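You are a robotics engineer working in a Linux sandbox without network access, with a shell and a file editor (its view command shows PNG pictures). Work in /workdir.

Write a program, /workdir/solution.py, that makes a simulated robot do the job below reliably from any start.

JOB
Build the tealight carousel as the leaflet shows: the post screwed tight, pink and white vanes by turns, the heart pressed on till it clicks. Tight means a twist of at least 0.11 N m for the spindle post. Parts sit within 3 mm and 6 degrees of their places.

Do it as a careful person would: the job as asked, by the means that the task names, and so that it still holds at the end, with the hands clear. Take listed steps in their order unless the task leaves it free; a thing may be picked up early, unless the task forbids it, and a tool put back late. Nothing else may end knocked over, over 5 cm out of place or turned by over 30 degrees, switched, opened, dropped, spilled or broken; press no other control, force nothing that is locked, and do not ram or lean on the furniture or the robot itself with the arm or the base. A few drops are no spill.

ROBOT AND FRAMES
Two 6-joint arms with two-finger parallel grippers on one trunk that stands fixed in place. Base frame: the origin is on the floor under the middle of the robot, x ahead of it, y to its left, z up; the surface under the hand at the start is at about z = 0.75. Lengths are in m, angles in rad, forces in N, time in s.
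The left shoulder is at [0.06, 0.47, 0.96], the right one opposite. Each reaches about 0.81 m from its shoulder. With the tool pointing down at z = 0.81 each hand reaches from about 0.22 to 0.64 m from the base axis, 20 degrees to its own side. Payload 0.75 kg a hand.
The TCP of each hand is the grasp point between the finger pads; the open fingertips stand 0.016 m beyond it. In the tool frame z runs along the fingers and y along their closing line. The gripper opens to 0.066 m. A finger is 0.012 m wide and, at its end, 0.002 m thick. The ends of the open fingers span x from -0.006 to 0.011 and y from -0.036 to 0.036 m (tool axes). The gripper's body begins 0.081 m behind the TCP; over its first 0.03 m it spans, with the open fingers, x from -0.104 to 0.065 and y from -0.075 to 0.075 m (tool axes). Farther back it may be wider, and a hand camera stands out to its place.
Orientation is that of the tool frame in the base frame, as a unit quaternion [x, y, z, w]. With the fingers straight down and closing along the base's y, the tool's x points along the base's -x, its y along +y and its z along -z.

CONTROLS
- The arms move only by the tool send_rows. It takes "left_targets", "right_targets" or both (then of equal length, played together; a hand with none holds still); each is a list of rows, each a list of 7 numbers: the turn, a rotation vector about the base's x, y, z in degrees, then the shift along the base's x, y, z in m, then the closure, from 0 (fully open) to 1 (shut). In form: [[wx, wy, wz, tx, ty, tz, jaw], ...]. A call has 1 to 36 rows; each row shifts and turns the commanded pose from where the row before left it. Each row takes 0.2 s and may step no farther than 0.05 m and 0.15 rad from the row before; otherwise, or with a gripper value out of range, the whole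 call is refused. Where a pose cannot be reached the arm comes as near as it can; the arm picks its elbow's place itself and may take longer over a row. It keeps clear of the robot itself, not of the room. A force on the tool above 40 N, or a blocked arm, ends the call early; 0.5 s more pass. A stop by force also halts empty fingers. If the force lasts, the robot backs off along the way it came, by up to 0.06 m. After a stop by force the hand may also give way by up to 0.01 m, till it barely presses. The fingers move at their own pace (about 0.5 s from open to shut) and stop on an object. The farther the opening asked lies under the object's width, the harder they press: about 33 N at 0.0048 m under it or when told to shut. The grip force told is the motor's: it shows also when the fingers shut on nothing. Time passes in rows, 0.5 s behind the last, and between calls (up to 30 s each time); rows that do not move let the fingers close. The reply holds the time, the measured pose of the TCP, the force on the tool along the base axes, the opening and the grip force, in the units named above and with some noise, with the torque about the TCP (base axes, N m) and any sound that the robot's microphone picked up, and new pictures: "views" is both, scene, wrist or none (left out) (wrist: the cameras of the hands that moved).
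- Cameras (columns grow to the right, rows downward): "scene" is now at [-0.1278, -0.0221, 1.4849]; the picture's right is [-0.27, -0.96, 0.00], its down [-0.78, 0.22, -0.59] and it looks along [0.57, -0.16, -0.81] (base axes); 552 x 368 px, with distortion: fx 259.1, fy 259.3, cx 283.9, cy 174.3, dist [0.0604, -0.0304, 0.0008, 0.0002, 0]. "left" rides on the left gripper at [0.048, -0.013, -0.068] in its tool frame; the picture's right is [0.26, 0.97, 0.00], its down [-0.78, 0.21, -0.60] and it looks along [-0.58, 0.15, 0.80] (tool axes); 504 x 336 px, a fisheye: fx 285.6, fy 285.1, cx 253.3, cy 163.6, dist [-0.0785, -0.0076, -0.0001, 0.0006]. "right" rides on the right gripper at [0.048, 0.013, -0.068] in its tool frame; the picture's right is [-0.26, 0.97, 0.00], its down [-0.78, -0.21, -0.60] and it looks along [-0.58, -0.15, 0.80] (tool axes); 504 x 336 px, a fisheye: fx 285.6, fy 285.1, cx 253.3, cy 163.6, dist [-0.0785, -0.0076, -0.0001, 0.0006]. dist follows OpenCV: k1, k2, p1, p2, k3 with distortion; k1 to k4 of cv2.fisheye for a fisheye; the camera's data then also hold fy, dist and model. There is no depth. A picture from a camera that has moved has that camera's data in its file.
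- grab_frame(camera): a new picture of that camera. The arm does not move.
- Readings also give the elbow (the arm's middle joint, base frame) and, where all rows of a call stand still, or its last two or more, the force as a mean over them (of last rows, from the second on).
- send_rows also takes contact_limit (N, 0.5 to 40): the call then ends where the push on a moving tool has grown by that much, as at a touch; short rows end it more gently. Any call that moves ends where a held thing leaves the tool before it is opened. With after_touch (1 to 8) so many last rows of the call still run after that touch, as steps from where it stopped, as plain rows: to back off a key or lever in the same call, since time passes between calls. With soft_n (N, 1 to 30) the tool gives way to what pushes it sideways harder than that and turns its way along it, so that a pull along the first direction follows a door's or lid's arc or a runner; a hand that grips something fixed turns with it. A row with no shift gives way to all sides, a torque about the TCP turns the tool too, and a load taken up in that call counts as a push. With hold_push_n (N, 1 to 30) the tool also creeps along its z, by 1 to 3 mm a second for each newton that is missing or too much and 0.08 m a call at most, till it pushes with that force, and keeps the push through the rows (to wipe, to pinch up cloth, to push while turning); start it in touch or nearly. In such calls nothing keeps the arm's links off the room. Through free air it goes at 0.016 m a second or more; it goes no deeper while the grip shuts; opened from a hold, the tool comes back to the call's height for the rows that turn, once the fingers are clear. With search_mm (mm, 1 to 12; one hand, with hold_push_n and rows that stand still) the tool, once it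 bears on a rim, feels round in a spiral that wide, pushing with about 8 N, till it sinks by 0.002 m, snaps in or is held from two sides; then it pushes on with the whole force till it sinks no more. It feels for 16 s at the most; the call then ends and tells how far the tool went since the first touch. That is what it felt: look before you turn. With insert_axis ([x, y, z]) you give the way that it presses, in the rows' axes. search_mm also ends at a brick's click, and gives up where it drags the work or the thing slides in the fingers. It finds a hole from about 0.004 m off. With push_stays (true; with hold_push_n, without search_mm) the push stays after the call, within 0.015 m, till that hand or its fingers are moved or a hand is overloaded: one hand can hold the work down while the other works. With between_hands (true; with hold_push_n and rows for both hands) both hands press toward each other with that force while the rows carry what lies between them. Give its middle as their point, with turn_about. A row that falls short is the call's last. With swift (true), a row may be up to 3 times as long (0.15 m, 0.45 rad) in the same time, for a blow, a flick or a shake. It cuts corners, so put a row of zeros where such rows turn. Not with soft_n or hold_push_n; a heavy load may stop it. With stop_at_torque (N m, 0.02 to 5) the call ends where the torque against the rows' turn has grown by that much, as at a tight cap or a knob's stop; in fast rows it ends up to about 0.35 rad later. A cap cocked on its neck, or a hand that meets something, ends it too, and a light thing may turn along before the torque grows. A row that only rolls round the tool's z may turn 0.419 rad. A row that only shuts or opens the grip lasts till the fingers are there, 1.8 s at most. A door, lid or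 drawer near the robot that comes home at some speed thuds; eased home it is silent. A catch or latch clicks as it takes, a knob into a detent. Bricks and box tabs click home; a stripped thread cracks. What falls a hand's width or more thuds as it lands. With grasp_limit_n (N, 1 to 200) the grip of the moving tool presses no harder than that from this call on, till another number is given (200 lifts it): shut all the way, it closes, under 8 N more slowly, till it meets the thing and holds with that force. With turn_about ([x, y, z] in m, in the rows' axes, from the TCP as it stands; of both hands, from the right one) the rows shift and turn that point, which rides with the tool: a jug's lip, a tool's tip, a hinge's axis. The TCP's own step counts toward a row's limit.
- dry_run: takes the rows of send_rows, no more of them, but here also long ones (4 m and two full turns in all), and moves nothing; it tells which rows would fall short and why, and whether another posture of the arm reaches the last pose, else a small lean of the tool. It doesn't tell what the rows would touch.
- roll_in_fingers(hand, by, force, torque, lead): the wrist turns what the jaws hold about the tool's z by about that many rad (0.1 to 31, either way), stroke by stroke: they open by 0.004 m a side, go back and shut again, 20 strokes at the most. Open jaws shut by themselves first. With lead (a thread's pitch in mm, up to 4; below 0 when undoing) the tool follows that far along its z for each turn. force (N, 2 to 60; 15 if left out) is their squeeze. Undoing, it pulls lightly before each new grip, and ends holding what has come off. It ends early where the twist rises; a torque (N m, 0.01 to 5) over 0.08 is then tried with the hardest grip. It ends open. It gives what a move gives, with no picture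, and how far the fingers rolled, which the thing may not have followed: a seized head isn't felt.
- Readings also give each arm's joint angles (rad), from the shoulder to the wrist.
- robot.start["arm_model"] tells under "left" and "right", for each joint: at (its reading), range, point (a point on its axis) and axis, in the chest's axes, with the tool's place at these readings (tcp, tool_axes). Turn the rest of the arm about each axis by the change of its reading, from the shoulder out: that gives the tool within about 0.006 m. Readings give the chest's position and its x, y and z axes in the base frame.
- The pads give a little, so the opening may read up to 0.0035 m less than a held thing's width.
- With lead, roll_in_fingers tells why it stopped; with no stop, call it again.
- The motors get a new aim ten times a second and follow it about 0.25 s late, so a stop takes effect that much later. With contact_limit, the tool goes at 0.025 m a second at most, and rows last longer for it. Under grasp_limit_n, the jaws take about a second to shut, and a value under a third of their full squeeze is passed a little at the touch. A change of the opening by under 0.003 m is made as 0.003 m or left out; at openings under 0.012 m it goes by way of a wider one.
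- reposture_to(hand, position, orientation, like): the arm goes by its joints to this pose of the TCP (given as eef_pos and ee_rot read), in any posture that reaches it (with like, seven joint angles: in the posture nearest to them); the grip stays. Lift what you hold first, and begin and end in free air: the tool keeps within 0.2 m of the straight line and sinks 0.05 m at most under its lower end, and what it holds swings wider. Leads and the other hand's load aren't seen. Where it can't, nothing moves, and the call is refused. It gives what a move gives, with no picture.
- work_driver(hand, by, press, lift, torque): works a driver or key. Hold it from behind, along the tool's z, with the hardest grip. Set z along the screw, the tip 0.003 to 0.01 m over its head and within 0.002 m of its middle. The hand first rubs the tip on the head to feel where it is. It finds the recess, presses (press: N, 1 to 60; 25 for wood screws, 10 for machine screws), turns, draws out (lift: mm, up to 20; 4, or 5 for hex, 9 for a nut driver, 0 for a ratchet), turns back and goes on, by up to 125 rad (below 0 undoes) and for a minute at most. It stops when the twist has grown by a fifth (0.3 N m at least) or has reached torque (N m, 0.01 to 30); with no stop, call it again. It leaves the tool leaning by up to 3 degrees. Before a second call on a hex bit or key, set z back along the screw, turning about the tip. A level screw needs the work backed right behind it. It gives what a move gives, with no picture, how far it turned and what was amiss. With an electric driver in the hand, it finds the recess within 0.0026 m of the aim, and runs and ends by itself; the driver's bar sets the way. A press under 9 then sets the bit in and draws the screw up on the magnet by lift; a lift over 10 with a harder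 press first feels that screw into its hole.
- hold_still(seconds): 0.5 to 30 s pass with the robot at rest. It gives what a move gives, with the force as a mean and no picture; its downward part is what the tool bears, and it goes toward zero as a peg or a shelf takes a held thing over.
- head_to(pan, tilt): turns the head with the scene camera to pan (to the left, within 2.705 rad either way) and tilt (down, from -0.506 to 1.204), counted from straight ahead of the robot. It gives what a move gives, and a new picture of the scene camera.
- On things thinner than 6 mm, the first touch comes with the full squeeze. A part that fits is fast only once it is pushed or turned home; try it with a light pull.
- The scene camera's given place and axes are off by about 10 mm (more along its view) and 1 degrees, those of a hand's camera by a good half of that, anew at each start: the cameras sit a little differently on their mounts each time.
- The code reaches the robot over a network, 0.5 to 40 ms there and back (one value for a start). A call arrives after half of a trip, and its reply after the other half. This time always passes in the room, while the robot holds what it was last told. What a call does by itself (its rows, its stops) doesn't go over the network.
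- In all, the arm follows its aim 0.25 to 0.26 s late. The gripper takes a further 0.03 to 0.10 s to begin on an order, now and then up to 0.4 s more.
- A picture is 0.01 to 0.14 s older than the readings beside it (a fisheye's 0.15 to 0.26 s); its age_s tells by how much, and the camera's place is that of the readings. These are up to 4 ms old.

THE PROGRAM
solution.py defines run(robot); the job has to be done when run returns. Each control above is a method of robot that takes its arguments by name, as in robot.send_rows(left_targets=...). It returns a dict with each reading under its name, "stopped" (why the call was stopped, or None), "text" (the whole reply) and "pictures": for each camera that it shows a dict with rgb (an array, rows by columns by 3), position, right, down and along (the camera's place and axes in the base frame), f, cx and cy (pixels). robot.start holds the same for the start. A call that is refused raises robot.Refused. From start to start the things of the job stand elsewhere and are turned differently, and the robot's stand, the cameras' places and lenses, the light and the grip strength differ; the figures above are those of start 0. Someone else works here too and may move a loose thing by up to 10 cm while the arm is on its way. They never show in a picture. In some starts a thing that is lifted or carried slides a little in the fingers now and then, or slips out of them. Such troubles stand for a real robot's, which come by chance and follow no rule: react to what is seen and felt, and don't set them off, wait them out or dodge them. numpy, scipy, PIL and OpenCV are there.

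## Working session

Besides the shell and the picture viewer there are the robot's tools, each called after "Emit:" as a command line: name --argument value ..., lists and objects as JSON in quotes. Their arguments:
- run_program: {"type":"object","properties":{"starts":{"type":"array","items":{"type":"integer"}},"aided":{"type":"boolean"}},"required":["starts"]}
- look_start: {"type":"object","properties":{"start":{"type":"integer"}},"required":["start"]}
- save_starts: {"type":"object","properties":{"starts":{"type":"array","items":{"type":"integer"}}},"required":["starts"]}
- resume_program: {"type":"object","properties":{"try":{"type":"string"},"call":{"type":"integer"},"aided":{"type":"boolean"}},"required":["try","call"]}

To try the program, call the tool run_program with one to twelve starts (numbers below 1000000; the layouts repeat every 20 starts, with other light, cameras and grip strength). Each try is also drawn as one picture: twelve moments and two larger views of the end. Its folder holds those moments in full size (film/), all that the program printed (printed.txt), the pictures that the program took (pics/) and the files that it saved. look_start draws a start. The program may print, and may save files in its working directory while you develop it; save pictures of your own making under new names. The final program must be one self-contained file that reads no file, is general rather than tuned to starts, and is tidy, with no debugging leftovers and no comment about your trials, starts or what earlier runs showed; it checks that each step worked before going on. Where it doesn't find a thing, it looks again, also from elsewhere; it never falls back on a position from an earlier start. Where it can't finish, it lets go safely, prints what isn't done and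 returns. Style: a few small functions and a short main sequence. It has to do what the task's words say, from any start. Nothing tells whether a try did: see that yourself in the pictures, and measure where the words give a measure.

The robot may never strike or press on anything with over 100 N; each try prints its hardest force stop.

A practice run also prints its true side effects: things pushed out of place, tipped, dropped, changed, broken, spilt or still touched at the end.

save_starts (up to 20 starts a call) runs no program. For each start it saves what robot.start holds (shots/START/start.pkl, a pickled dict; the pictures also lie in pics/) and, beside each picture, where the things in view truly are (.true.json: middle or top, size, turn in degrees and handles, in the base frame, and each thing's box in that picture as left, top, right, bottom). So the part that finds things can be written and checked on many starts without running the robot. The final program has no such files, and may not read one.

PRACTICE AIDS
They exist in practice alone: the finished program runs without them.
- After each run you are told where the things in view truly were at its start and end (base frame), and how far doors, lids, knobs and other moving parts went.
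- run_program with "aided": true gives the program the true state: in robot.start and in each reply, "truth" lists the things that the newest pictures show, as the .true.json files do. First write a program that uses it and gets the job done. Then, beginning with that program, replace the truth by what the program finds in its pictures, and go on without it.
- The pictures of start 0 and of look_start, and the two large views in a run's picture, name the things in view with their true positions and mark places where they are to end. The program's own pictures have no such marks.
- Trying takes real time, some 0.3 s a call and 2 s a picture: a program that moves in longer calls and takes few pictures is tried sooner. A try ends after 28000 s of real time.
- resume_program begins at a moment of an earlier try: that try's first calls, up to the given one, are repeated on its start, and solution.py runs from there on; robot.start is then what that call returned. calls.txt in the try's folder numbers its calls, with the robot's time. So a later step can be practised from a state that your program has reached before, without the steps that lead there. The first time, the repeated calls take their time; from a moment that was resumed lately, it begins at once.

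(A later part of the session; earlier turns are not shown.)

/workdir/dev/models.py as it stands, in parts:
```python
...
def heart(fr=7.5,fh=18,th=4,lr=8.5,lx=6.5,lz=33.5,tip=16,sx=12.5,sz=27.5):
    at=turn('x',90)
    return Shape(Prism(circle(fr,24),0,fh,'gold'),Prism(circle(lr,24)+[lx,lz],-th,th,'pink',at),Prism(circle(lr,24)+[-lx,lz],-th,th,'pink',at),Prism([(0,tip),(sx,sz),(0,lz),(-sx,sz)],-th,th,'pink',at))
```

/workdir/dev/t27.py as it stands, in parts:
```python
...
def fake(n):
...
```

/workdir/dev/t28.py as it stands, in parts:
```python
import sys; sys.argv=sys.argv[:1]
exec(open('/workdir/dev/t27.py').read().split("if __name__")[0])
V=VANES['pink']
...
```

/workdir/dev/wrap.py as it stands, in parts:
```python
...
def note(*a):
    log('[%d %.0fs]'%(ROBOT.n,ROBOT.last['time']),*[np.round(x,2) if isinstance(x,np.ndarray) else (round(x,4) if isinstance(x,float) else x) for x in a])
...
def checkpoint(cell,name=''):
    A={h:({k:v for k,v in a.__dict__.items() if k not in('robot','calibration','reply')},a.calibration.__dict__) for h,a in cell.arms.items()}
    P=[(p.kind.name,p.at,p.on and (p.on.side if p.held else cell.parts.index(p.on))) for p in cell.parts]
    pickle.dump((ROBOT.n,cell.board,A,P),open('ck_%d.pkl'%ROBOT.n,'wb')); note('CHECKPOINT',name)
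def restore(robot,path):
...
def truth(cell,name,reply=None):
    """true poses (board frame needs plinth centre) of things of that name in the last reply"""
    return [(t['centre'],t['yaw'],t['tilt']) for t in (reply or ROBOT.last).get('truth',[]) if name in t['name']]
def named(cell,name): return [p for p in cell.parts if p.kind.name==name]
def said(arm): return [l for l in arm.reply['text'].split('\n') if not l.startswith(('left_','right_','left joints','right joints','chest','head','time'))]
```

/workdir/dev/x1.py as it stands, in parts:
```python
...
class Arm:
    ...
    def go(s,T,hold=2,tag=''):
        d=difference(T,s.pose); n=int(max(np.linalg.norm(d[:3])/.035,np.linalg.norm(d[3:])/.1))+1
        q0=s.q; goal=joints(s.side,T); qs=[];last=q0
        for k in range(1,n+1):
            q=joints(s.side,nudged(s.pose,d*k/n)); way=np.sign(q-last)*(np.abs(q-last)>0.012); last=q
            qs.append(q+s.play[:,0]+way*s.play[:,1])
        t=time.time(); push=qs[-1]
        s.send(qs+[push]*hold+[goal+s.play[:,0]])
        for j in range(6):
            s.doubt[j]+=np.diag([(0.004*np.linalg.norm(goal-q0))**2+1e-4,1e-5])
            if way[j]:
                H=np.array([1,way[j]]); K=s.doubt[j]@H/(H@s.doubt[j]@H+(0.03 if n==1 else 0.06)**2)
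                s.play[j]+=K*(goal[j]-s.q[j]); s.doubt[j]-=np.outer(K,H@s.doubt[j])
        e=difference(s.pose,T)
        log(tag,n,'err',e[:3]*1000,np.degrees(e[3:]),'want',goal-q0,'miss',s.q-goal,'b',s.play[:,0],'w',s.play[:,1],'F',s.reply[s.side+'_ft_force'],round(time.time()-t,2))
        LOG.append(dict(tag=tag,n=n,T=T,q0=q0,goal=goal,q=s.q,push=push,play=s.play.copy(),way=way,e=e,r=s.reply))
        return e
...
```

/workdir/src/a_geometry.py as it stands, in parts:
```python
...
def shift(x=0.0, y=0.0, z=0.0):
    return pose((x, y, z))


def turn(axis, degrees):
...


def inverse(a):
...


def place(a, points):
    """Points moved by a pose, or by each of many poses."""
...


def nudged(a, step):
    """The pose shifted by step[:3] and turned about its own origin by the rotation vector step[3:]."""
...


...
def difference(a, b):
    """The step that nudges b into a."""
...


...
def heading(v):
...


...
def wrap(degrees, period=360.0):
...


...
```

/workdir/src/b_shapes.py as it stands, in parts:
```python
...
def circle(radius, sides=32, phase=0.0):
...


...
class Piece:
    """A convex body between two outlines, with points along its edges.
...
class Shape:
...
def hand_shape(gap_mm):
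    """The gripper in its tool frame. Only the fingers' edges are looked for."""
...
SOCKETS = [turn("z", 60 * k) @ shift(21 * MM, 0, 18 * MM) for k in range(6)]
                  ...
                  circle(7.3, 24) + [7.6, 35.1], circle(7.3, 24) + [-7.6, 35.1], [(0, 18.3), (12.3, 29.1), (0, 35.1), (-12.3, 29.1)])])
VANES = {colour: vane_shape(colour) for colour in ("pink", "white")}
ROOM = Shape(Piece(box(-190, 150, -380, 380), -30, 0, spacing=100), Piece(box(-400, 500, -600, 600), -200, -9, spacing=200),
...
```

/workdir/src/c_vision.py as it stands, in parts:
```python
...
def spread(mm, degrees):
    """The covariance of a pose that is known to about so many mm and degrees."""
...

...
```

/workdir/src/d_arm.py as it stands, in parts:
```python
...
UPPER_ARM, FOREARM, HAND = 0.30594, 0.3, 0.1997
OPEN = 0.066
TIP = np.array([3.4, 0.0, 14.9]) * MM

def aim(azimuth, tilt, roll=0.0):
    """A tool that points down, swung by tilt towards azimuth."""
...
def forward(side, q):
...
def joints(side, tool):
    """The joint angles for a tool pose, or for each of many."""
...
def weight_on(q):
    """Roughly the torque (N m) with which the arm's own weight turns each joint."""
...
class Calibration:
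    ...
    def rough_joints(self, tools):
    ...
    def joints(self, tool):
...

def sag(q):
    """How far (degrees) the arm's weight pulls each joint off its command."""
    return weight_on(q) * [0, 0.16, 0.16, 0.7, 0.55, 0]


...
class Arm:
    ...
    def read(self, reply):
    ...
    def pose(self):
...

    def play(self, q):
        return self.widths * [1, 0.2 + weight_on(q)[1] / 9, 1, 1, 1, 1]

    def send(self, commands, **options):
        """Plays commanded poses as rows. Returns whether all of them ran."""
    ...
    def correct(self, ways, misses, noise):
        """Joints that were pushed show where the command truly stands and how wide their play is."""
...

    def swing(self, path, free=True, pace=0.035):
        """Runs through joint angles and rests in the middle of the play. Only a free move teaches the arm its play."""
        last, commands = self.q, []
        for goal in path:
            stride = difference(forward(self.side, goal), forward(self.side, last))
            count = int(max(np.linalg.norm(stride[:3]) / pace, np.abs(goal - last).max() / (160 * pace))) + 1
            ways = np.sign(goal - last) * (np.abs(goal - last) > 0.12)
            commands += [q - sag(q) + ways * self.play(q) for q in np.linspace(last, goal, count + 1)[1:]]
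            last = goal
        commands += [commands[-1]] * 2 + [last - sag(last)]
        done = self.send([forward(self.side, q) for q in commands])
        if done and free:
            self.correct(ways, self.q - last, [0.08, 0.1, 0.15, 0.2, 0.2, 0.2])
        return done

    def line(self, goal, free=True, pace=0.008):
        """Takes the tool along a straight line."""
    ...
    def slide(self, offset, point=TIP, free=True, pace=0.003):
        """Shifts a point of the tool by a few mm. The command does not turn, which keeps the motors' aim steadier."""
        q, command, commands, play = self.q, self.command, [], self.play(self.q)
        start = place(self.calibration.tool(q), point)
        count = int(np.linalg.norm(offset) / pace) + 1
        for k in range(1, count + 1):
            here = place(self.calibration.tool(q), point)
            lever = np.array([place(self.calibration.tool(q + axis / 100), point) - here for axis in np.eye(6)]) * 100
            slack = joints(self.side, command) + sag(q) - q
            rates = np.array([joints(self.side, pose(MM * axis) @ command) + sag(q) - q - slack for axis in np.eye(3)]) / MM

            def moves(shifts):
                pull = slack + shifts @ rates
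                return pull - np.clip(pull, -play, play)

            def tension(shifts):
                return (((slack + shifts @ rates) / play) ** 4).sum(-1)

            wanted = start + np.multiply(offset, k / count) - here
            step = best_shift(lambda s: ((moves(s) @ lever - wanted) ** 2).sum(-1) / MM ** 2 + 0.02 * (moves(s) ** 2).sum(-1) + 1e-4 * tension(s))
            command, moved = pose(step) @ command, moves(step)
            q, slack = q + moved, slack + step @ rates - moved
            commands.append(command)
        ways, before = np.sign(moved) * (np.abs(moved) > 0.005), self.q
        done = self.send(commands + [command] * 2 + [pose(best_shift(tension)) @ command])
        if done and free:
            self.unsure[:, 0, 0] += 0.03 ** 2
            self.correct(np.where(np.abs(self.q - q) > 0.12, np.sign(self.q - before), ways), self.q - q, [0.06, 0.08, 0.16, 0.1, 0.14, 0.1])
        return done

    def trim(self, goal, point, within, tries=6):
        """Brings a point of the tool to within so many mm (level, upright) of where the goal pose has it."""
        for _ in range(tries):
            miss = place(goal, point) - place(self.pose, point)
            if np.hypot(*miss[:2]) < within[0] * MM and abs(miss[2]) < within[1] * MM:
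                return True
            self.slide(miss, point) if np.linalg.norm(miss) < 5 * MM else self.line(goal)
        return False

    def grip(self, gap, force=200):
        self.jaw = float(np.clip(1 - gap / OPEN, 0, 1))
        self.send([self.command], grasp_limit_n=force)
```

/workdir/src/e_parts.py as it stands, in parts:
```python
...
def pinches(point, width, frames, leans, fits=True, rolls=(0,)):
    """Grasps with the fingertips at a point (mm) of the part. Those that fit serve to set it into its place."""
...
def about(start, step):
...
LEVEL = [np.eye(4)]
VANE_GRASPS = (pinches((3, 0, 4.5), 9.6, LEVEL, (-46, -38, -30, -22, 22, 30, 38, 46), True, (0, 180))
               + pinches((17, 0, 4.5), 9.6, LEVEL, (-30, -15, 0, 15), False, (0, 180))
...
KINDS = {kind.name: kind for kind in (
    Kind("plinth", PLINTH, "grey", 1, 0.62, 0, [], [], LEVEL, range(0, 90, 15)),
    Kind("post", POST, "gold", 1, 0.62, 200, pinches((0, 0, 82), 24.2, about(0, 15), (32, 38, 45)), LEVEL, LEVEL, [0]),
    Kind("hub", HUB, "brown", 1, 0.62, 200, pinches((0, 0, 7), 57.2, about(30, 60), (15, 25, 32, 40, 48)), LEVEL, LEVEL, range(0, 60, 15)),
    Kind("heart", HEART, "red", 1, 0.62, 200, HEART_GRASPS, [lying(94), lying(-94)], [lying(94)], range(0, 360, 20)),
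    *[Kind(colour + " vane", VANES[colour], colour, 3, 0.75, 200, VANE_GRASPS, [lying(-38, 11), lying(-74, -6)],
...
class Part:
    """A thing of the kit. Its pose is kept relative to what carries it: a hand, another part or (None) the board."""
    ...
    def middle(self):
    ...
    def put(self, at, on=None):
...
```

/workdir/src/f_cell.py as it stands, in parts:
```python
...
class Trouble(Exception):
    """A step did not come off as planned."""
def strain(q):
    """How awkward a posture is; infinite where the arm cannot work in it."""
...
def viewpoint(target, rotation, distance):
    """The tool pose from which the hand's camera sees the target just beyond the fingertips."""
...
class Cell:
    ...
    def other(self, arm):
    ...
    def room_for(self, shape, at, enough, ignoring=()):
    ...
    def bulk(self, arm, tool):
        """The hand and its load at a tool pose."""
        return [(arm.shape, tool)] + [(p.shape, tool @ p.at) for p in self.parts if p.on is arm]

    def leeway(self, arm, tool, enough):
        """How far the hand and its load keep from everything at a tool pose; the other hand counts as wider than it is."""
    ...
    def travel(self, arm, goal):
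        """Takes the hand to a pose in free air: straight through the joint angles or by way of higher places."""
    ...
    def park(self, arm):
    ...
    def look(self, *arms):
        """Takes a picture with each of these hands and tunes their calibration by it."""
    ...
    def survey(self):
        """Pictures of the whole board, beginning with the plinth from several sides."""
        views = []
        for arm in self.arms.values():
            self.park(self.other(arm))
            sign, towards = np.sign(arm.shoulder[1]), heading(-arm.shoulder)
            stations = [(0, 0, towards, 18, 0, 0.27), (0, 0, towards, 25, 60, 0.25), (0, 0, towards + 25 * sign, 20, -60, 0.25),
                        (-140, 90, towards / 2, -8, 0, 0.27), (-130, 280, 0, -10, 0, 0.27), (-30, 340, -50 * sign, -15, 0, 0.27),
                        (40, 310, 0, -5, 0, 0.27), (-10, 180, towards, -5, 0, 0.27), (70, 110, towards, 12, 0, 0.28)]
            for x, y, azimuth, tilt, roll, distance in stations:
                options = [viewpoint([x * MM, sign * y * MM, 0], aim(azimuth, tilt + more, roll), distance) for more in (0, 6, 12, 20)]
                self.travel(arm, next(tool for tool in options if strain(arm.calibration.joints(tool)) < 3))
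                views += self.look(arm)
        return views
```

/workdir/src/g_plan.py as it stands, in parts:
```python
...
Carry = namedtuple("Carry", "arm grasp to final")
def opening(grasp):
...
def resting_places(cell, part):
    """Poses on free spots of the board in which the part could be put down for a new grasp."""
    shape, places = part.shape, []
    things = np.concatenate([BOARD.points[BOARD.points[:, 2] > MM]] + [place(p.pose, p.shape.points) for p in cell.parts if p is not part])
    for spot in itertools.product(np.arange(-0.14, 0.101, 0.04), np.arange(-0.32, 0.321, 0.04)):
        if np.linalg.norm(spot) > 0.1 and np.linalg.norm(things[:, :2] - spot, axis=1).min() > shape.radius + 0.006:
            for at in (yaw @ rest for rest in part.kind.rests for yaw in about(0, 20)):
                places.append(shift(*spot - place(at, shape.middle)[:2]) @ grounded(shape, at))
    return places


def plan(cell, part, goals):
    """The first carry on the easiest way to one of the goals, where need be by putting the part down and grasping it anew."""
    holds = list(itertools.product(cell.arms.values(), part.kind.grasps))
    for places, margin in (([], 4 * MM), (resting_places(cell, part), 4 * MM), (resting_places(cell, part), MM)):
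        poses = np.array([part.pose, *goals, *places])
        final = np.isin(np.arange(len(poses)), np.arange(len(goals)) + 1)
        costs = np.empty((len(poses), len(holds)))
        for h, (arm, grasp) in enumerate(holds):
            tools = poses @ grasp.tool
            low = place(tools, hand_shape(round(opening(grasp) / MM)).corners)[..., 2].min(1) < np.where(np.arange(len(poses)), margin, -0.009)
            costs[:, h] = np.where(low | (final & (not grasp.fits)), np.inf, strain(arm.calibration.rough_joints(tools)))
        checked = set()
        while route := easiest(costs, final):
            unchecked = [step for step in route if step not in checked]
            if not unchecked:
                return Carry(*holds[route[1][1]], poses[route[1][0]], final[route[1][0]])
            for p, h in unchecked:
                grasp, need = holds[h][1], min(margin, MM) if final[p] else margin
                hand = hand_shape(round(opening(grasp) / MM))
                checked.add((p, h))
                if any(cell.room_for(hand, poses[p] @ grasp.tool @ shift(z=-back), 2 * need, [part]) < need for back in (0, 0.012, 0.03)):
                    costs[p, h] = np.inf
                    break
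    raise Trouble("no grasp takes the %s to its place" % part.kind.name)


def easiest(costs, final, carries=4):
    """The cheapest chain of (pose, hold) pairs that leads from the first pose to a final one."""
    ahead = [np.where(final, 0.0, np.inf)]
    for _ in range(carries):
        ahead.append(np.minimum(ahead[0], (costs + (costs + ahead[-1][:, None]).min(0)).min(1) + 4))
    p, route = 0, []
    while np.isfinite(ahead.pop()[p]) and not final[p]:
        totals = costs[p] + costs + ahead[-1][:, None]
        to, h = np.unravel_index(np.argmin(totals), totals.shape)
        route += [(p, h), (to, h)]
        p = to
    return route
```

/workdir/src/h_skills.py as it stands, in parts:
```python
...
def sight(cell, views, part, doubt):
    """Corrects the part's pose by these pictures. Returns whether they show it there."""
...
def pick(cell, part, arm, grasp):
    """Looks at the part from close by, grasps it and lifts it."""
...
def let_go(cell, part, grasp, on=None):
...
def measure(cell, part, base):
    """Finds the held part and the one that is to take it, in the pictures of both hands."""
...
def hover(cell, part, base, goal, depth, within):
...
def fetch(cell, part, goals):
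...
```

```bash
cd /workdir; cat runs/023_start3/log.txt | cut -c1-400
```

```text
[530 1315s] STOPPED stopped in row 3 (right hand): it sank and bears again, or is held from two sides; the commanded pose is now the measured one
[533 1319s]    fit 001 hub sup 0.02 n 563 [ 1.13 -2.54  2.66] [-3.5 -1.8 -1.5] sd [0.82 0.77 0.54]
[533 1319s] hub [ 9.11 -1.49 91.74] [ 0.02 -0.02  1.  ] [([0.606, -0.344, 0.768], -104.0, 0)]
[533 1319s] CHECKPOINT hub on
[533 1319s] plan pink vane right False 34 [   2.2  -110.27    8.24] [  24.46 -201.22   12.84]
[539 1340s]    fit 002 pink vane sup 0.80 n 356 [ 0.29 -0.02 -0.32] [-0.6 -0.7 -0. ] sd [0.12 0.13 0.18]
[544 1347s] gripped pink vane right 0.012 0.0126 23.2 [ 0.39 -0.95  0.48 -1.11  3.74 -1.9 ]
[546 1350s]    fit 003 pink vane sup 0.93 n 120 [-0.93 -0.1   0.85] [-0.1  1.9  0.6] sd [0.26 0.16 0.67]
[548 1356s]    fit 004 pink vane sup 0.97 n 119 [-0.06  0.16 -0.02] [ 1.2  0.2 -1. ] sd [0.14 0.46 0.51]
[559 1375s]    fit 005 pink vane sup 0.91 n 370 [ -2.81   5.86 -16.8 ] [-36.6 -15.3  -2.3] sd [0.11 0.12 0.13]
[559 1375s] CHECKPOINT laid
[559 1375s] plan pink vane right False 34 [  26.16 -195.61    6.51] [  24.46 -201.22   12.84]
[564 1384s]    fit 006 pink vane sup 0.91 n 357 [0.15 0.34 0.56] [-1.6  0.6 -0.7] sd [0.13 0.11 0.19]
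[568 1390s] gripped pink vane right 0.012 0.0126 23.3 [ 0.09  0.3   0.76  1.35 -0.37 -0.92]
[570 1393s]    fit 007 pink vane sup 0.95 n 117 [-0.05  0.3   1.34] [0.8 0.5 0.1] sd [0.27 0.11 0.6 ]
[572 1397s]    fit 008 pink vane sup 0.96 n 117 [-0.1   0.01  0.11] [-0.1  0.1  0. ] sd [0.14 0.45 0.53]
[583 1416s]    fit 009 pink vane sup 0.81 n 349 [-0.16  0.27 -5.8 ] [-0.7  0.6 -0.4] sd [0.11 0.12 0.12]
[583 1416s] CHECKPOINT laid
[583 1416s] plan pink vane right True 12 [  25.78 -198.28   12.97] [ -3.9   13.34 131.97]
[589 1434s]    fit 010 pink vane sup 0.92 n 342 [-0.56  0.52 -0.02] [ 0.4 -0.5  0.2] sd [0.1  0.1  0.14]
[596 1444s] gripped pink vane right 0.009 0.0096 23.4 [0.43 1.25 1.2  0.94 1.31 5.6 ]
[598 1447s]    fit 011 pink vane sup 0.97 n 52 [-0.35  0.3   0.34] [ 0.1  0.2 -0.8] sd [0.9  0.54 0.61]
[598 1447s] CHECKPOINT vane held
[602 1458s]    fit 012 hub sup 0.00 n 373 [ 0.   -0.02  0.01] [ 0.1 -0.1 -0.2] sd [1.   0.99 0.49]
[602 1458s]    fit 013 pink vane sup 0.85 n 197 [ 0.26 -0.87 -0.74] [-4.1  1.2 -0.3] sd [0.13 0.15 0.16]
[602 1458s]   align [-2.36  1.17 -3.58] [ 4.13 -1.11  0.48]
[610 1469s]    fit 014 hub sup 0.00 n 356 [ 0.01  0.03 -0.01] [-0.1  0.  -0.1] sd [1.   0.99 0.5 ]
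[610 1469s]    fit 015 pink vane sup 0.90 n 213 [-0.4   0.39  0.25] [ 0.3 -0.1  0.4] sd [0.11 0.15 0.14]
[610 1469s]   align [ 0.99 -1.41 -1.56] [-1.07  0.7  -1.06]
[618 1479s]    fit 016 hub sup 0.00 n 359 [0. 0. 0.] [0. 0. 0.] sd [1.  1.  0.5]
[618 1479s]    fit 017 pink vane sup 0.89 n 203 [ 0.33 -0.07 -0.24] [-0.1 -0.1 -0.2] sd [0.14 0.16 0.14]
[618 1479s]   align [-0.92 -1.14 -1.15] [-0.73  0.7   0.07]
[624 1488s] CHECKPOINT hover
[624 1488s] before [ 0.9  -0.06 17.2  -0.44 -0.85 -0.5 ] [([0.613, -0.369, 0.768], -103.0, 0)]
[625 1495s] STOPPED stopped in row 3 (right hand): it sank and bears again, or is held from two sides; the commanded pose is now the measured one
[625 1495s] after [ 1.6  -4.38  0.28 -1.03 -1.47 -0.66] ['the right tool went since the first touch: [0.0039, -0.0007, -0.0164]', 'stopped in row 3 (right hand): it sank and bears again, or is held from two sides; the commanded pose is now the measured one'] [4.6, 3.4, 0.8]
[626 1496s]    fit 018 hub sup 0.00 n 385 [ 0.07 -0.3   0.13] [ 0.7 -0.1 -1. ] sd [0.93 0.86 0.48]
[626 1496s]    fit 019 pink vane sup 0.84 n 140 [-0.69  0.15  0.2 ] [-0.5  0.4 -1.4] sd [0.82 0.44 0.33]
[626 1496s] seen [ 1.6  -3.76  0.56 -0.84 -0.83 -2.06] [([0.613, -0.369, 0.768], -103.0, 0)] [([0.539, -0.014, 0.775], -91.0, 0)]
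```

```bash
cd /workdir && head -3 runs/023_start3/calls.txt; sed -n '510,532p' runs/023_start3/calls.txt; echo; sed -n '510,532p' runs/022_start3/calls.txt; ls runs/023_start3/film runs/023_start3/pics | tr '\n' ' ' | cut -c1-1500
```

```text
1 1.1 s head_to
2 4.8 s send_rows
3 7.9 s send_rows
510 1252.7 s send_rows
511 1260.4 s send_rows
512 1261.1 s send_rows
513 1262.0 s send_rows
514 1264.3 s send_rows
515 1265.7 s send_rows
516 1267.2 s send_rows
517 1268.6 s send_rows
518 1271.2 s send_rows
519 1272.0 s send_rows
520 1277.7 s send_rows
521 1279.4 s send_rows
522 1284.3 s send_rows
523 1285.0 s send_rows
524 1286.7 s send_rows
525 1288.1 s send_rows
526 1289.4 s send_rows
527 1290.7 s send_rows
528 1292.0 s send_rows
529 1293.4 s send_rows
530 1314.8 s send_rows
531 1315.9 s send_rows
532 1318.1 s send_rows

510 1252.7 s send_rows
511 1260.4 s send_rows
512 1261.1 s send_rows
513 1262.0 s send_rows
514 1264.3 s send_rows
515 1265.7 s send_rows
516 1267.2 s send_rows
517 1268.6 s send_rows
518 1271.1 s send_rows
519 1271.8 s send_rows
520 1277.6 s send_rows
521 1279.3 s send_rows
522 1284.2 s send_rows
523 1284.9 s send_rows
524 1286.6 s send_rows
525 1287.9 s send_rows
526 1289.3 s send_rows
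527 1290.6 s send_rows
528 1291.9 s send_rows
529 1293.2 s send_rows
530 1303.7 s send_rows
531 1304.4 s send_rows
runs/023_start3/film: 00_1239s.png 01_1239s.png 02_1315s.png 03_1315s.png 04_1315s.png 05_1384s.png 06_1384s.png 07_1458s.png 08_1458s.png 09_1458s.png 10_1496s.png 11_1496s.png  runs/023_start3/pics: 600_left.json 600_left.png 600_right.json 600_right.png 604_right.json 604_right.png 606_right.json 606_right.png 613_right.json 613_right.png 615_right.json 615_right.png 624_right.json 624_right.png 626_right.json 626_right.png 629_right.json 629_right.png 631_right.json 631_right.png 638_right.json 638_right.png 640_right.json 640_right.png 649_right.json 649_right.png 651_right.json 651_right.png 654_right.json 654_right.png 657_right.json 657_right.png 666_right.json 666_right.png 671_left.json 671_left.png 671_right.json 671_right.png 679_left.json 679_left.png 679_right.json 679_right.png 687_left.json 687_left.png 687_right.json 687_right.png 695_left.json 695_left.png 695_right.json 695_right.png 
```

View /workdir/runs/023_start3/film.png

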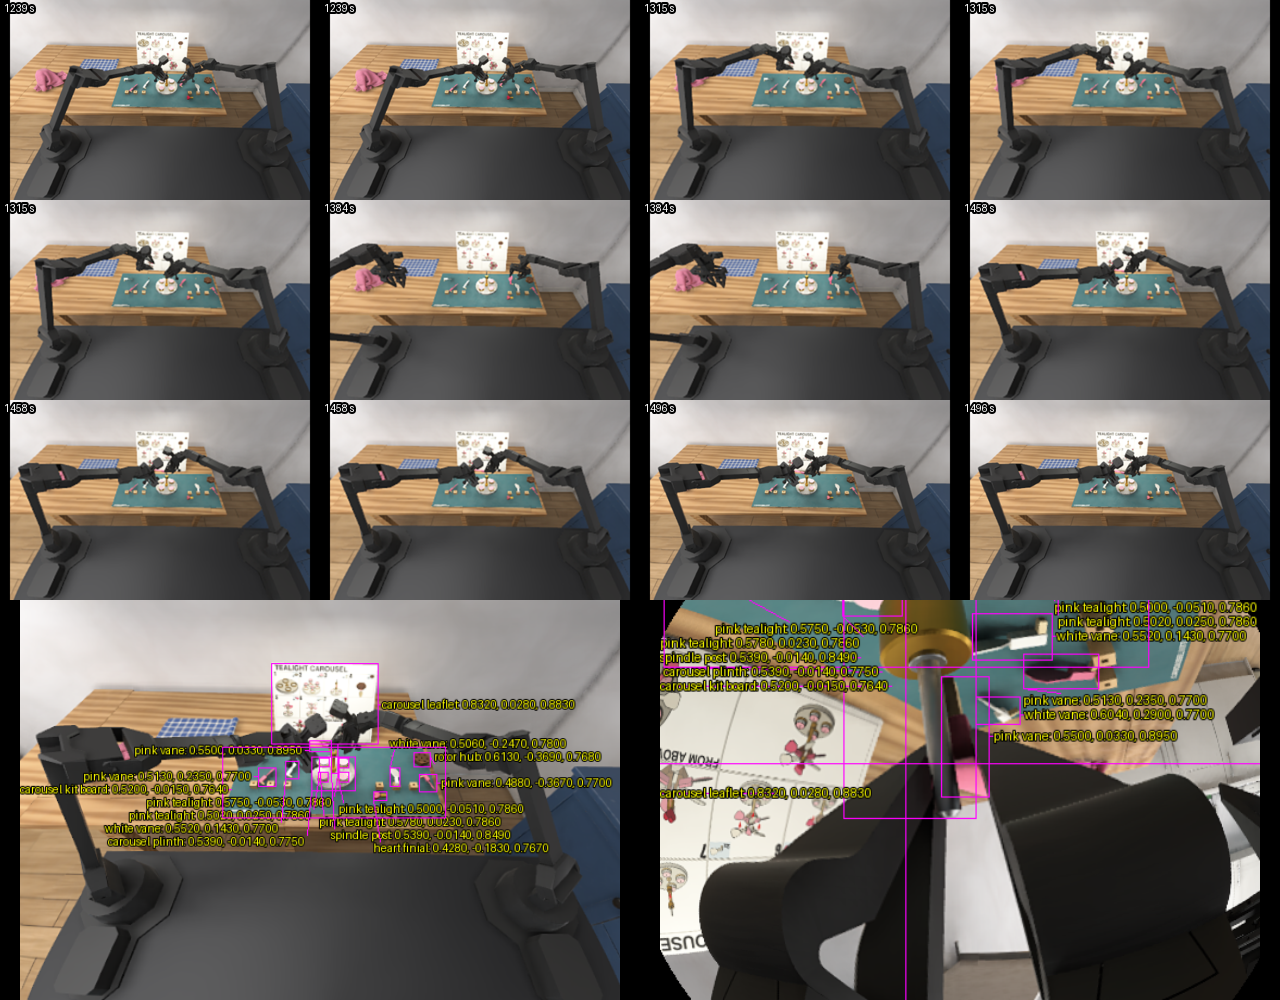

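```bash
cd /workdir
python3 - <<'EOF'
f='src/d_arm.py'; s=open(f).read()
s=s.replace('''            miss = place(goal, point) - place(self.pose, point)
''','''            miss = place(goal, point) - place(self.pose, point)
            note("      trim", miss * 1000, np.array(self.reply[self.side + "_ft_force"]), self.widths)  # dev
''')
open(f,'w').write(s)
EOF
cat > solution.py <<'EOF'
exec(open('/workdir/dev/wrap.py').read())
def run(robot):
    cell=restore(robot,'/workdir/runs/020_start3/ck_503.pkl')
    post,hub=named(cell,'post')[0],named(cell,'hub')[0]; arm=cell.arms['left']; post.put(post.pose)
    arm.grip(.04); arm.line(arm.pose@shift(z=-.05)); views=cell.look(*cell.arms.values())
    sight(cell,views,cell.plinth,SLACK['plinth']); sight(cell,views,post,SLACK['post']); post.put(post.pose,cell.plinth)
    c=plan(cell,hub,[post.pose@shift(z=.0965)@y for y in about(0,10)])
    pick(cell,hub,c.arm,c.grasp); goal=inverse(post.pose)@c.to; hover(cell,hub,post,goal,.0405,.8); arm=c.arm
    arm.send([arm.command]*3,hold_push_n=3,search_mm=3,insert_axis=[0,0,-1]); note('after',(inverse(post.pose)@hub.pose)[:3,3]*1000,said(arm))
    let_go(cell,hub,c.grasp,post); hub.at=shift(z=.0965)@turn('z',heading(hub.at[:3,0])); views=cell.look(*cell.arms.values()); sight(cell,views,hub,spread(2,4)); note('hub',hub.at[:3,3]*1000,hub.at[:3,2],truth(cell,'hub')); checkpoint(cell,'hub on')
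    vane=named(cell,'pink vane')[0]
    c=fetch(cell,vane,[hub.pose@s for s in SOCKETS]); arm=c.arm; goal=inverse(hub.pose)@c.to; checkpoint(cell,'vane held')
    hover(cell,vane,hub,goal,.013,.6); checkpoint(cell,'hover')
    rel=lambda: difference(inverse(hub.pose@goal)@vane.pose,np.eye(4))*[1000,1000,1000,57.3,57.3,57.3]
    note('before',rel(),truth(cell,'hub'))
    arm.send([arm.command]*3,hold_push_n=3,search_mm=3,insert_axis=[0,0,-1]); note('after',rel(),said(arm),arm.reply[arm.side+'_ft_force'])
    measure(cell,vane,hub); note('seen',rel(),truth(cell,'hub'),truth(cell,'plinth'))
EOF
```

```text
(no output)
```

Emit:
resume_program --try "020_start3" --call 503 --aided true

```text
start 3: the program ran to its end; ended at 1424 s after 83 calls; force stops 0; side effects: carousel vane is still touched; picture: runs/024_start3/film.png
truly, at the start (base frame, m): pink tealight middle [0.357, 0.12, 0.77], turned 18.0 degrees; pink tealight middle [0.402, 0.058, 0.77], turned 22.0 degrees; pink tealight middle [0.341, -0.093, 0.768], turned 79.0 degrees; pink tealight middle [0.351, -0.152, 0.77], turned -108.0 degrees; rotor hub middle [0.605, -0.346, 0.768], turned -105.0 degrees; pink vane middle [0.573, -0.143, 0.77], turned -33.0 degrees; white vane middle [0.552, 0.143, 0.77], turned -26.0 degrees; pink vane middle [0.513, 0.235, 0.77], turned -36.0 degrees; white vane middle [0.506, -0.247, 0.78], turned 0.0 degrees; pink vane middle [0.488, -0.367, 0.77], turned -168.0 degrees; white vane middle [0.603, 0.29, 0.77], turned -94.0 degrees; spindle post middle [0.63, 0.135, 0.828], turned -90.0 degrees; heart finial middle [0.428, -0.183, 0.767], turned 176.0 degrees; carousel kit board middle [0.52, -0.015, 0.764], turned -90.0 degrees; carousel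 plinth middle [0.54, -0.015, 0.775], turned -90.0 degrees
truly, at the end (base frame, m): pink tealight middle [0.575, -0.053, 0.786], turned -21.0 degrees; pink tealight middle [0.5, -0.051, 0.786], turned 9.0 degrees; pink tealight middle [0.502, 0.024, 0.786], turned 144.0 degrees; pink tealight middle [0.577, 0.023, 0.786], turned -74.0 degrees; rotor hub middle [0.538, -0.014, 0.887], turned 14.0 degrees; pink vane middle [0.594, 0.0, 0.895], turned 14.0 degrees; white vane middle [0.552, 0.143, 0.77], turned -25.0 degrees; pink vane middle [0.513, 0.235, 0.77], turned -36.0 degrees; white vane middle [0.506, -0.247, 0.78], turned 0.0 degrees; pink vane middle [0.488, -0.367, 0.77], turned -168.0 degrees; white vane middle [0.604, 0.29, 0.77], turned -93.0 degrees; spindle post middle [0.538, -0.014, 0.849], turned -112.0 degrees; heart finial middle [0.428, -0.183, 0.767], turned 176.0 degrees; carousel plinth middle [0.538, -0.014, 0.775], turned -91.0 degrees; carousel kit board middle [0.52, -0.015, 0.764], turned -90.0 degrees; carousel leaflet middle [0.832, 0.028, 0.883], turned -92.0 degrees
```

```bash
cd /workdir; cat runs/024_start3/log.txt | cut -c1-300 | sed 's/ sd .*//'
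```

```text
[506 1244s]    fit 001 plinth sup 0.77 n 530 [-1.42  0.84  0.02] [ 0.   0.  -1.4]
[506 1244s]    fit 002 post sup 0.59 n 507 [ 0.28  1.57 -0.21] [-0.6  0.1  0. ]
[512 1261s]    fit 003 hub sup 0.91 n 584 [ 0.04 -0.26 -0.39] [ 0.4 -0.   0.3]
[514 1264s]       trim [-0.54 -0.86 -1.91] [ 5.1  2.8 -1. ] [0.24 0.72 0.33 0.19 0.15 0.21]
[515 1266s]       trim [ 0.22 -1.36 -0.21] [ 6.4  2.3 -2.2] [0.24 0.72 0.33 0.19 0.15 0.21]
[516 1267s]       trim [ 0.33 -0.67  0.48] [ 2.8  1.4 -1.9] [0.24 0.72 0.33 0.19 0.15 0.22]
[517 1269s] gripped hub right 0.0559 0.0572 23.3 [-0.42  0.55 -0.27  0.88  1.03  1.08]
[519 1272s]    fit 004 hub sup 0.97 n 275 [-0.48  0.16  0.32] [ 0.1 -0.2 -0.2]
[523 1285s]    fit 005 post sup 0.63 n 256 [-1.1   0.42  0.2 ] [-0.1  0.2  0. ]
[523 1285s]    fit 006 hub sup 0.88 n 510 [-0.71 -0.29 -0.05] [-0.   0.4  0. ]
[523 1285s]   align [-1.18  0.29 -5.72] [-0.09 -0.01 -0.02]
[523 1285s]       trim [-1.18  0.29 -5.72] [ 0.   0.1 -1.2] [0.24 0.72 0.33 0.19 0.15 0.22]
[524 1287s]       trim [-0.25  0.68  0.58] [-0.1  1.1 -0.8] [0.24 0.72 0.33 0.19 0.15 0.22]
[525 1297s] STOPPED stopped in row 3 (right hand): it sank and bears again, or is held from two sides; the commanded pose is now the measured one
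[525 1297s] after [-1.61  0.22 98.04] ['the right tool went since the first touch: [-0.0006, 0.0006, -0.0382]', 'stopped in row 3 (right hand): it sank and bears again, or is held from two sides; the commanded pose is now the measured one']
[528 1301s]    fit 007 hub sup 0.88 n 539 [0.6  0.55 1.4 ] [-1.5  0.8  0.4]
[528 1301s] hub [-0.82  0.16 97.89] [-0.03 -0.    1.  ] [([0.538, -0.014, 0.887], 15.0, 1)]
[528 1301s] CHECKPOINT hub on
[528 1301s] plan pink vane right False 34 [   2.2  -110.27    8.24] [-175.54 -321.22   12.84]
[534 1322s]    fit 008 pink vane sup 0.85 n 357 [ 0.21 -0.03 -0.55] [-0.5 -1.   0. ]
[536 1326s]       trim [-1.34  2.3  -1.44] [-5.3 -5.5  1. ] [0.24 0.73 0.33 0.19 0.15 0.23]
[537 1327s]       trim [-2.38  0.33 -1.89] [-7.1 -5.   2.2] [0.24 0.72 0.32 0.19 0.15 0.23]
[538 1329s]       trim [-0.93 -0.78 -1.57] [-1.1 -2.1  1.8] [0.24 0.72 0.32 0.19 0.15 0.23]
[539 1331s]       trim [-0.46  0.45  1.77] [ 4.4  2.7 -0.3] [0.24 0.72 0.32 0.19 0.15 0.23]
[540 1332s]       trim [-0.55 -0.32  0.5 ] [-1.2 -2.   0.1] [0.24 0.72 0.32 0.19 0.15 0.22]
[541 1333s] gripped pink vane right 0.012 0.0126 23.0 [ 0.11  1.   -0.38  1.71 -1.79 -6.29]
[543 1336s]    fit 009 pink vane sup 0.94 n 117 [-0.48  1.22  0.94] [ 1.2  0.9 -0. ]
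[545 1343s]    fit 010 pink vane sup 0.85 n 119 [-0.19 -0.13  0.18] [0.  0.1 0.3]
[546 1345s]       trim [ 0.52 -0.34 -4.27] [-2.2 -0.1 -0.7] [0.24 0.72 0.33 0.19 0.15 0.22]
[547 1347s]       trim [0.04 0.45 0.33] [-2.1  0.6  0.6] [0.24 0.72 0.33 0.19 0.15 0.22]
[554 1362s]    fit 011 pink vane sup 0.87 n 347 [ 0.39  1.7  -0.58] [-1.6  0.1 -0.3]
[554 1362s] CHECKPOINT laid
[554 1362s] plan pink vane right True 12 [-175.19 -319.98   12.87] [ 18.58   6.26 137.23]
[560 1377s]    fit 012 pink vane sup 0.84 n 341 [ 0.52 -0.09  0.5 ] [ 0.9  0.4 -0.1]
[562 1381s]       trim [0.52 0.8  0.18] [-0.8 -1.8 -2.4] [0.24 0.71 0.33 0.19 0.15 0.22]
[563 1382s]       trim [ 0.1   0.42 -0.13] [ 0.  -0.8  0.3] [0.24 0.71 0.33 0.19 0.15 0.22]
[564 1383s] gripped pink vane right 0.009 0.0096 22.9 [ 0.3  -0.32  0.41  0.01 -4.49 -2.35]
[566 1386s]    fit 013 pink vane sup 0.86 n 53 [-1.1  -0.46  0.35] [-0.1  0.4  1.1]
[566 1386s] CHECKPOINT vane held
[570 1398s]    fit 014 hub sup 0.88 n 408 [-0.34  0.08  0.11] [ 0.2 -0.1 -0.1]
[570 1398s]    fit 015 pink vane sup 0.89 n 174 [ 0.87 -0.   -0.61] [ 0.6  0.9 -2. ]
[570 1398s]   align [-1.78 -0.39 -5.17] [-0.37 -1.02  1.93]
[571 1400s]       trim [-0.22  1.5   3.18] [-3.7 -4.2 -2. ] [0.24 0.72 0.34 0.19 0.15 0.23]
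[572 1401s]       trim [-1.11  0.17 -2.53] [1.  2.1 0.7] [0.24 0.72 0.32 0.19 0.15 0.22]
[573 1402s]       trim [-1.2   0.08 -1.83] [-3.8 -5.7 -1.3] [0.24 0.72 0.33 0.19 0.14 0.21]
[574 1404s]       trim [ 0.23 -0.46 -0.46] [0.5 1.7 0.8] [0.24 0.72 0.33 0.19 0.14 0.21]
[575 1404s]    fit 016 hub sup 0.88 n 399 [-0.12 -0.19  0.03] [ 1.   0.5 -1.9]
[575 1404s]    fit 017 pink vane sup 0.79 n 193 [ 0.42 -0.02 -0.05] [-0.1  0.2 -0.3]
[575 1404s]   align [ 0.04 -1.85 -0.57] [ 0.99  0.39 -1.23]
[576 1406s]       trim [ 1.21 -0.55  1.55] [-4.9 -7.3 -3.1] [0.24 0.72 0.32 0.17 0.14 0.22]
[577 1408s]       trim [ 0.7  -1.21  0.78] [-0.9 -1.5 -1.4] [0.24 0.71 0.31 0.15 0.14 0.2 ]
[578 1409s]       trim [ 0.51 -0.06  1.16] [-0.6 -1.2 -2.2] [0.24 0.71 0.31 0.14 0.15 0.2 ]
[579 1410s]       trim [ 0.21 -0.4  -0.72] [ 4.   6.  -0.6] [0.24 0.71 0.31 0.14 0.15 0.19]
[580 1411s]    fit 018 hub sup 0.86 n 407 [0.08 0.32 0.08] [-0.3  0.3 -0.4]
[580 1411s]    fit 019 pink vane sup 0.85 n 193 [-0.23 -0.01 -0.  ] [-1.7  0.2 -1. ]
[580 1411s]   align [ 0.63  0.   -0.77] [ 1.17 -0.43  0.17]
[580 1411s]       trim [ 0.63  0.   -0.77] [ 4.8  6.3 -0.3] [0.24 0.71 0.31 0.14 0.15 0.19]
[581 1413s]       trim [ 0.51 -0.11 -1.06] [-1.2 -1.5  0.1] [0.24 0.71 0.31 0.15 0.14 0.2 ]
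[582 1414s]       trim [ 0.2  -0.45 -1.46] [-1.7 -1.2 -0.5] [0.24 0.71 0.31 0.15 0.14 0.2 ]
[583 1415s]       trim [-0.2  -0.43 -1.65] [-5.6 -5.7 -1.3] [0.24 0.71 0.31 0.15 0.14 0.21]
[584 1416s]       trim [-0.18 -0.51 -0.95] [2.  3.8 0.5] [0.24 0.71 0.3  0.15 0.14 0.21]
[584 1416s] CHECKPOINT hover
[584 1416s] before [ 0.27  0.48 16.95 -0.91  0.38 -0.1 ] [([0.538, -0.014, 0.887], 13.0, 1)]
[585 1423s] STOPPED stopped in row 3 (right hand): it sank and bears again, or is held from two sides; the commanded pose is now the measured one
[585 1423s] after [ 1.85  0.53 -0.28 -0.57 -1.14 -0.18] ['the right tool went since the first touch: [0.0001, 0.0, -0.0131]', 'stopped in row 3 (right hand): it sank and bears again, or is held from two sides; the commanded pose is now the measured one'] [-2.6, -2.7, -0.4]
[586 1424s]    fit 020 hub sup 0.90 n 400 [ 0.23 -0.17 -0.09] [-0.8  0.3  1.7]
[586 1424s]    fit 021 pink vane sup 0.83 n 158 [-0.49  0.17  0.52] [1.1 3.7 1. ]
[586 1424s] seen [ 0.87  0.23  0.63  2.09  1.82 -0.86] [([0.538, -0.014, 0.887], 14.0, 2)] [([0.538, -0.014, 0.775], -91.0, 0)]
```

```bash
cd /workdir
python3 - <<'EOF'
def sub(f,a,b):
    s=open(f).read(); assert s.count(a)>=1,(f,a); open(f,'w').write(s.replace(a,b))
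f='src/b_shapes.py'
sub(f,'''VANES = {''','''CAROUSEL = Shape(Piece(circle(14, 8), 20, 160, spacing=6), Piece(circle(100, 20), 128, 157, spacing=8))
FOREARM_SHAPE = Shape(Piece(circle(34, 6), 0, 310, spacing=20))
VANES = {''')
f='src/d_arm.py'
sub(f,'''    def play(self, q):''','''    def limbs(self, tool, gap):
        """The hand and the forearm at a tool pose."""
        q = self.calibration.rough_joints(tool) + self.calibration.state[6:12]
        elbow = nudged(self.calibration.root, self.calibration.state[:6]) @ turn("z", q[0]) @ turn("y", q[1]) @ shift(z=UPPER_ARM) @ turn("y", q[2])
        return [(hand_shape(round(gap / MM)), tool), (FOREARM_SHAPE, elbow)]

    def play(self, q):''')
sub(f,'''def sag(q):
    """How far (degrees) the arm's weight pulls each joint off its command."""
    return weight_on(q) * [0, 0.16, 0.16, 0.7, 0.55, 0]
''','''def sag(q):
    """How far (degrees) the arm's weight pulls each joint off its command."""
    return weight_on(q) * SOFTNESS
''')
sub(f,'''OPEN = 0.066
''','''SOFTNESS = np.array([0.16, 0.16, 0.16, 0.7, 0.55, 0.7])  # degrees for each N m
OPEN = 0.066
''')
sub(f,'''    def swing(self, path, free=True, pace=0.035):
        """Runs through joint angles and rests in the middle of the play. Only a free move teaches the arm its play."""''','''    def swing(self, path, free=True, rest=True):
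        """Runs through joint angles and rests in the middle of the play. Only a free move teaches the arm its play."""''')
sub(f,'''int(max(np.linalg.norm(stride[:3]) / pace, np.abs(goal - last).max() / (160 * pace))) + 1''','''int(max(np.linalg.norm(stride[:3]) / 0.035, np.linalg.norm(stride[3:]) / 0.12, np.abs(goal - last).max() / 12)) + 1''')
sub(f,'''        commands += [commands[-1]] * 2 + [last - sag(last)]
''','''        commands += ([commands[-1]] * 2 + [last - sag(last)]) * rest
''')
sub(f,'''        if done and free:
            self.correct(ways, self.q - last''','''        note("      swing", self.side, free, self.q - last, ways)  # dev
        if done and free:
            self.correct(ways, self.q - last''')
sub(f,'''    def grip(self, gap''','''    def lever(self, q, point):
        """How far each joint moves a point of the tool for each degree."""
        here = place(self.calibration.tool(q), point)
        return np.array([place(self.calibration.tool(q + axis / 100), point) - here for axis in np.eye(6)]) * 100

    def press(self, q, point, newtons):
        """Presses straight down with a point of the tool, by leading each joint as far as its share of the load bends it."""
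        torques = np.degrees(self.lever(q, point) @ -UP) * newtons
        self.send([forward(self.side, q - sag(q) + SOFTNESS * torques + np.tanh(3 * torques) * self.play(q))] * 3)

    def grip(self, gap''')
sub(f,'''            lever = np.array([place(self.calibration.tool(q + axis / 100), point) - here for axis in np.eye(6)]) * 100
''','''            lever = self.lever(q, point)
''')
f='src/e_parts.py'
sub(f,'(-46, -38, -30, -22, 22, 30, 38, 46), True, (0, 180))','(-44, -36, -28, -20), True, (0, 180))\n               + pinches((3, 0, 4.5), 9.6, LEVEL, (0, 15, 30), False, (0, 180))')
f='src/f_cell.py'
sub(f,'''        return [(arm.shape, tool)] + [(p.shape''','''        return arm.limbs(tool, arm.gap) + [(p.shape''')
sub(f,'"""The hand and its load at a tool pose."""','"""The forearm, the hand and its load at a tool pose."""')
sub(f,'''                options = [viewpoint([x * MM, sign * y * MM, 0], aim(azimuth, tilt + more, roll), distance) for more in (0, 6, 12, 20)]
                self.travel(arm, next(tool for tool in options if strain(arm.calibration.joints(tool)) < 3))
                views += self.look(arm)
''','''                options = [viewpoint([x * MM, sign * y * MM, 0], aim(azimuth, tilt + more, roll), distance + farther)
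                           for farther in (0, 0.04, 0.08) for more in (0, 6, 12, 20)]
                for tool in options:
                    if strain(arm.calibration.joints(tool)) < 3 and self.leeway(arm, tool, 0.021) > 0.02:
                        self.travel(arm, tool)
                        views += self.look(arm)
                        break
''')
sub(f,'''            self.park(self.other(arm))
            sign, towards''','''            self.park(self.other(arm))
            arm.grip(OPEN)
            sign, towards''')
f='src/g_plan.py'
s=open(f).read(); i=s.index('def plan('); j=s.index('def easiest')
s=s[:i]+'''def plan(cell, part, goals, fitting=True):
    """The first carry on the easiest way to one of the goals, where need be by putting the part down and grasping it anew."""
    holds = list(itertools.product(cell.arms.values(), part.kind.grasps))
    for places, margin in (([], 4 * MM), (resting_places(cell, part), 4 * MM), (resting_places(cell, part), MM)):
        poses = np.array([part.pose, *goals, *places])
        final = np.isin(np.arange(len(poses)), np.arange(len(goals)) + 1)
        costs = np.empty((len(poses), len(holds)))
        for h, (arm, grasp) in enumerate(holds):
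            tools = poses @ grasp.tool
            low = place(tools, hand_shape(round(opening(grasp) / MM)).corners)[..., 2].min(1) < np.where(np.arange(len(poses)), margin, -0.009)
            costs[:, h] = np.where(low | (final & (fitting and not grasp.fits)), np.inf, strain(arm.calibration.rough_joints(tools)))
        checked = set()
        while route := easiest(costs, final):
            unchecked = [(p, h) for p, h in route if (p, h) not in checked and not (final[p] and fitting)]
            if not unchecked:
                return Carry(*holds[route[1][1]], poses[route[1][0]], final[route[1][0]])
            for p, h in unchecked:
                checked.add((p, h))
                if not graspable(cell, part, poses[p], *holds[h], margin):
                    costs[p, h] = np.inf
                    break
    raise Trouble("no grasp takes the %s to its place" % part.kind.name)


def graspable(cell, part, at, arm, grasp, margin):
    """Whether the open hand can come in and out with the part lying at a pose."""
    return all(cell.room_for(*limb, 2 * margin, [part]) >= margin for back in (0, 0.012, 0.03, 0.05)
               for limb in arm.limbs(at @ grasp.tool @ shift(z=-back), opening(grasp)))


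'''+s[j:]
s=s.replace("np.linalg.norm(spot) > 0.1 and","np.linalg.norm(spot) > 0.15 and")
open(f,'w').write(s)
EOF
cat > dev/t29.py <<'EOF'
exec(open('/workdir/dev/t27.py').read().split("def do(")[0])
def do(cell,p,goals):
    s=''; at=p.at
    for k in range(5):
        try: c=plan(cell,p,goals)
        except Trouble: u=p.pose[2]; s+='FAIL(%d@%d,%d)'%(np.degrees(np.arctan2(u[1],u[2])),*p.middle[:2]*1000); break
        s+=c.arm.side[0].upper()+('' if c.final else '>'); st=max(strain(c.arm.calibration.rough_joints(np.array([p.pose@c.grasp.tool,c.to@c.grasp.tool])))); p.put(c.to)
        if st>2: s+='!'
        if c.final: break
    p.at=at; return s
for n in map(int,sys.argv[1:]):
    cell=fake(n); t0=time.time(); out=[]; K=lambda k:[p for p in cell.parts if p.kind.name==k]
    cell.parts=[Part(KINDS['plinth'],np.eye(4))]+[p for p in cell.parts if p.kind.name not in('tealight','post')]
    g=Part(KINDS['plinth']._replace(shape=CAROUSEL),np.eye(4)); cell.parts.append(g)
    hub=K('hub')[0]; out.append('hub '+do(cell,hub,[shift(z=.119)@y for y in about(0,10)])); cell.parts.remove(hub)
    for name in ('pink vane','white vane'):
        for p in K(name): out.append(name[0]+do(cell,p,[shift(z=.119)@y@SOCKETS[0] for y in about(0,10)])); cell.parts.remove(p)
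    out.append('heart '+do(cell,K('heart')[0],[shift(z=.15)@y for y in about(90,180)]))
    print(n,' '.join(out),'%.0fs'%(time.time()-t0),flush=True)
EOF
export OMP_NUM_THREADS=1; (python3 dev/t29.py 0 1 2 3 4 5 6 7 8 9 > /tmp/a.txt 2>&1 & python3 dev/t29.py 10 11 12 13 14 15 16 17 18 19 > /tmp/b.txt 2>&1; wait); cat /tmp/a.txt /tmp/b.txt
```

```text
0 hub R pFAIL(-74@-30,-113) pL>R pR>R>R wR>R wFAIL(-74@60,226) wL>L heart R>R 7s
1 hub R>L pR pL>L pFAIL(-74@0,-176) wL>L wR>L wL>L heart FAIL(94@126,-316) 3s
2 hub R pL>L pFAIL(-71@-41,-141) pR>R wFAIL(-74@-12,119) wL>L wR heart R 3s
3 hub R pFAIL(-74@33,-127) pL>L pR>R>R wL>L wL>L wR>R heart R>R 5s
4 hub R pR>!L pL pR>L wL>L wL>L wR! heart L 3s
5 hub R pR>R pL pR>R>R wL>L wR>R wFAIL(-74@-53,145) heart R 5s
6 hub R pL>L pR>R pFAIL(-74@-19,-139) wR>R wL>L wL heart FAIL(94@134,75) 3s
7 hub R pL>L pR pR>R>R wFAIL(-74@-38,122) wR>R wL heart R 3s
8 hub R pL>R>R pR>R>R pR wFAIL(-37@41,-241) wL>R wL>R heart FAIL(94@22,-122) 4s
9 hub R pL>L pR>L pR>L wL>L wL>L wR>L heart R>!L 5s
10 hub R pL>L pR>R>R pR>R wL>L>L wL>L wR>R heart R>L 9s
11 hub R pL>L pR>R pR>R wL>L wR wFAIL(-73@-90,321) heart R 4s
12 hub R pL>L pR>R pR wR>R wL>L wL>R heart R 4s
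13 hub R pR>R pR>R pL>L wFAIL(-38@-47,144) wL>L wR>R>R heart R 4s
14 hub R pFAIL(-74@-10,-115) pR>R pL>L wFAIL(-73@24,153) wL>L wR>R heart R 3s
15 hub R>L pR>L>L pL pR>L wL>L wL>L wR>L heart R>L 8s
16 hub R pL>L pR>L pR>L wL>L wL>L wR>L heart FAIL(96@113,35) 6s
17 hub R pL>L pR>L pR>L wL wL wR>L heart FAIL(94@124,28) 5s
18 hub R pL pR pR>R>R wL>L wR>R wL heart FAIL(94@25,-111) 6s
19 hub R pL>L pFAIL(-74@-46,-149) pFAIL(-30@-95,-323) wL>L wFAIL(168@-80,334) wR>R heart R 4s
```

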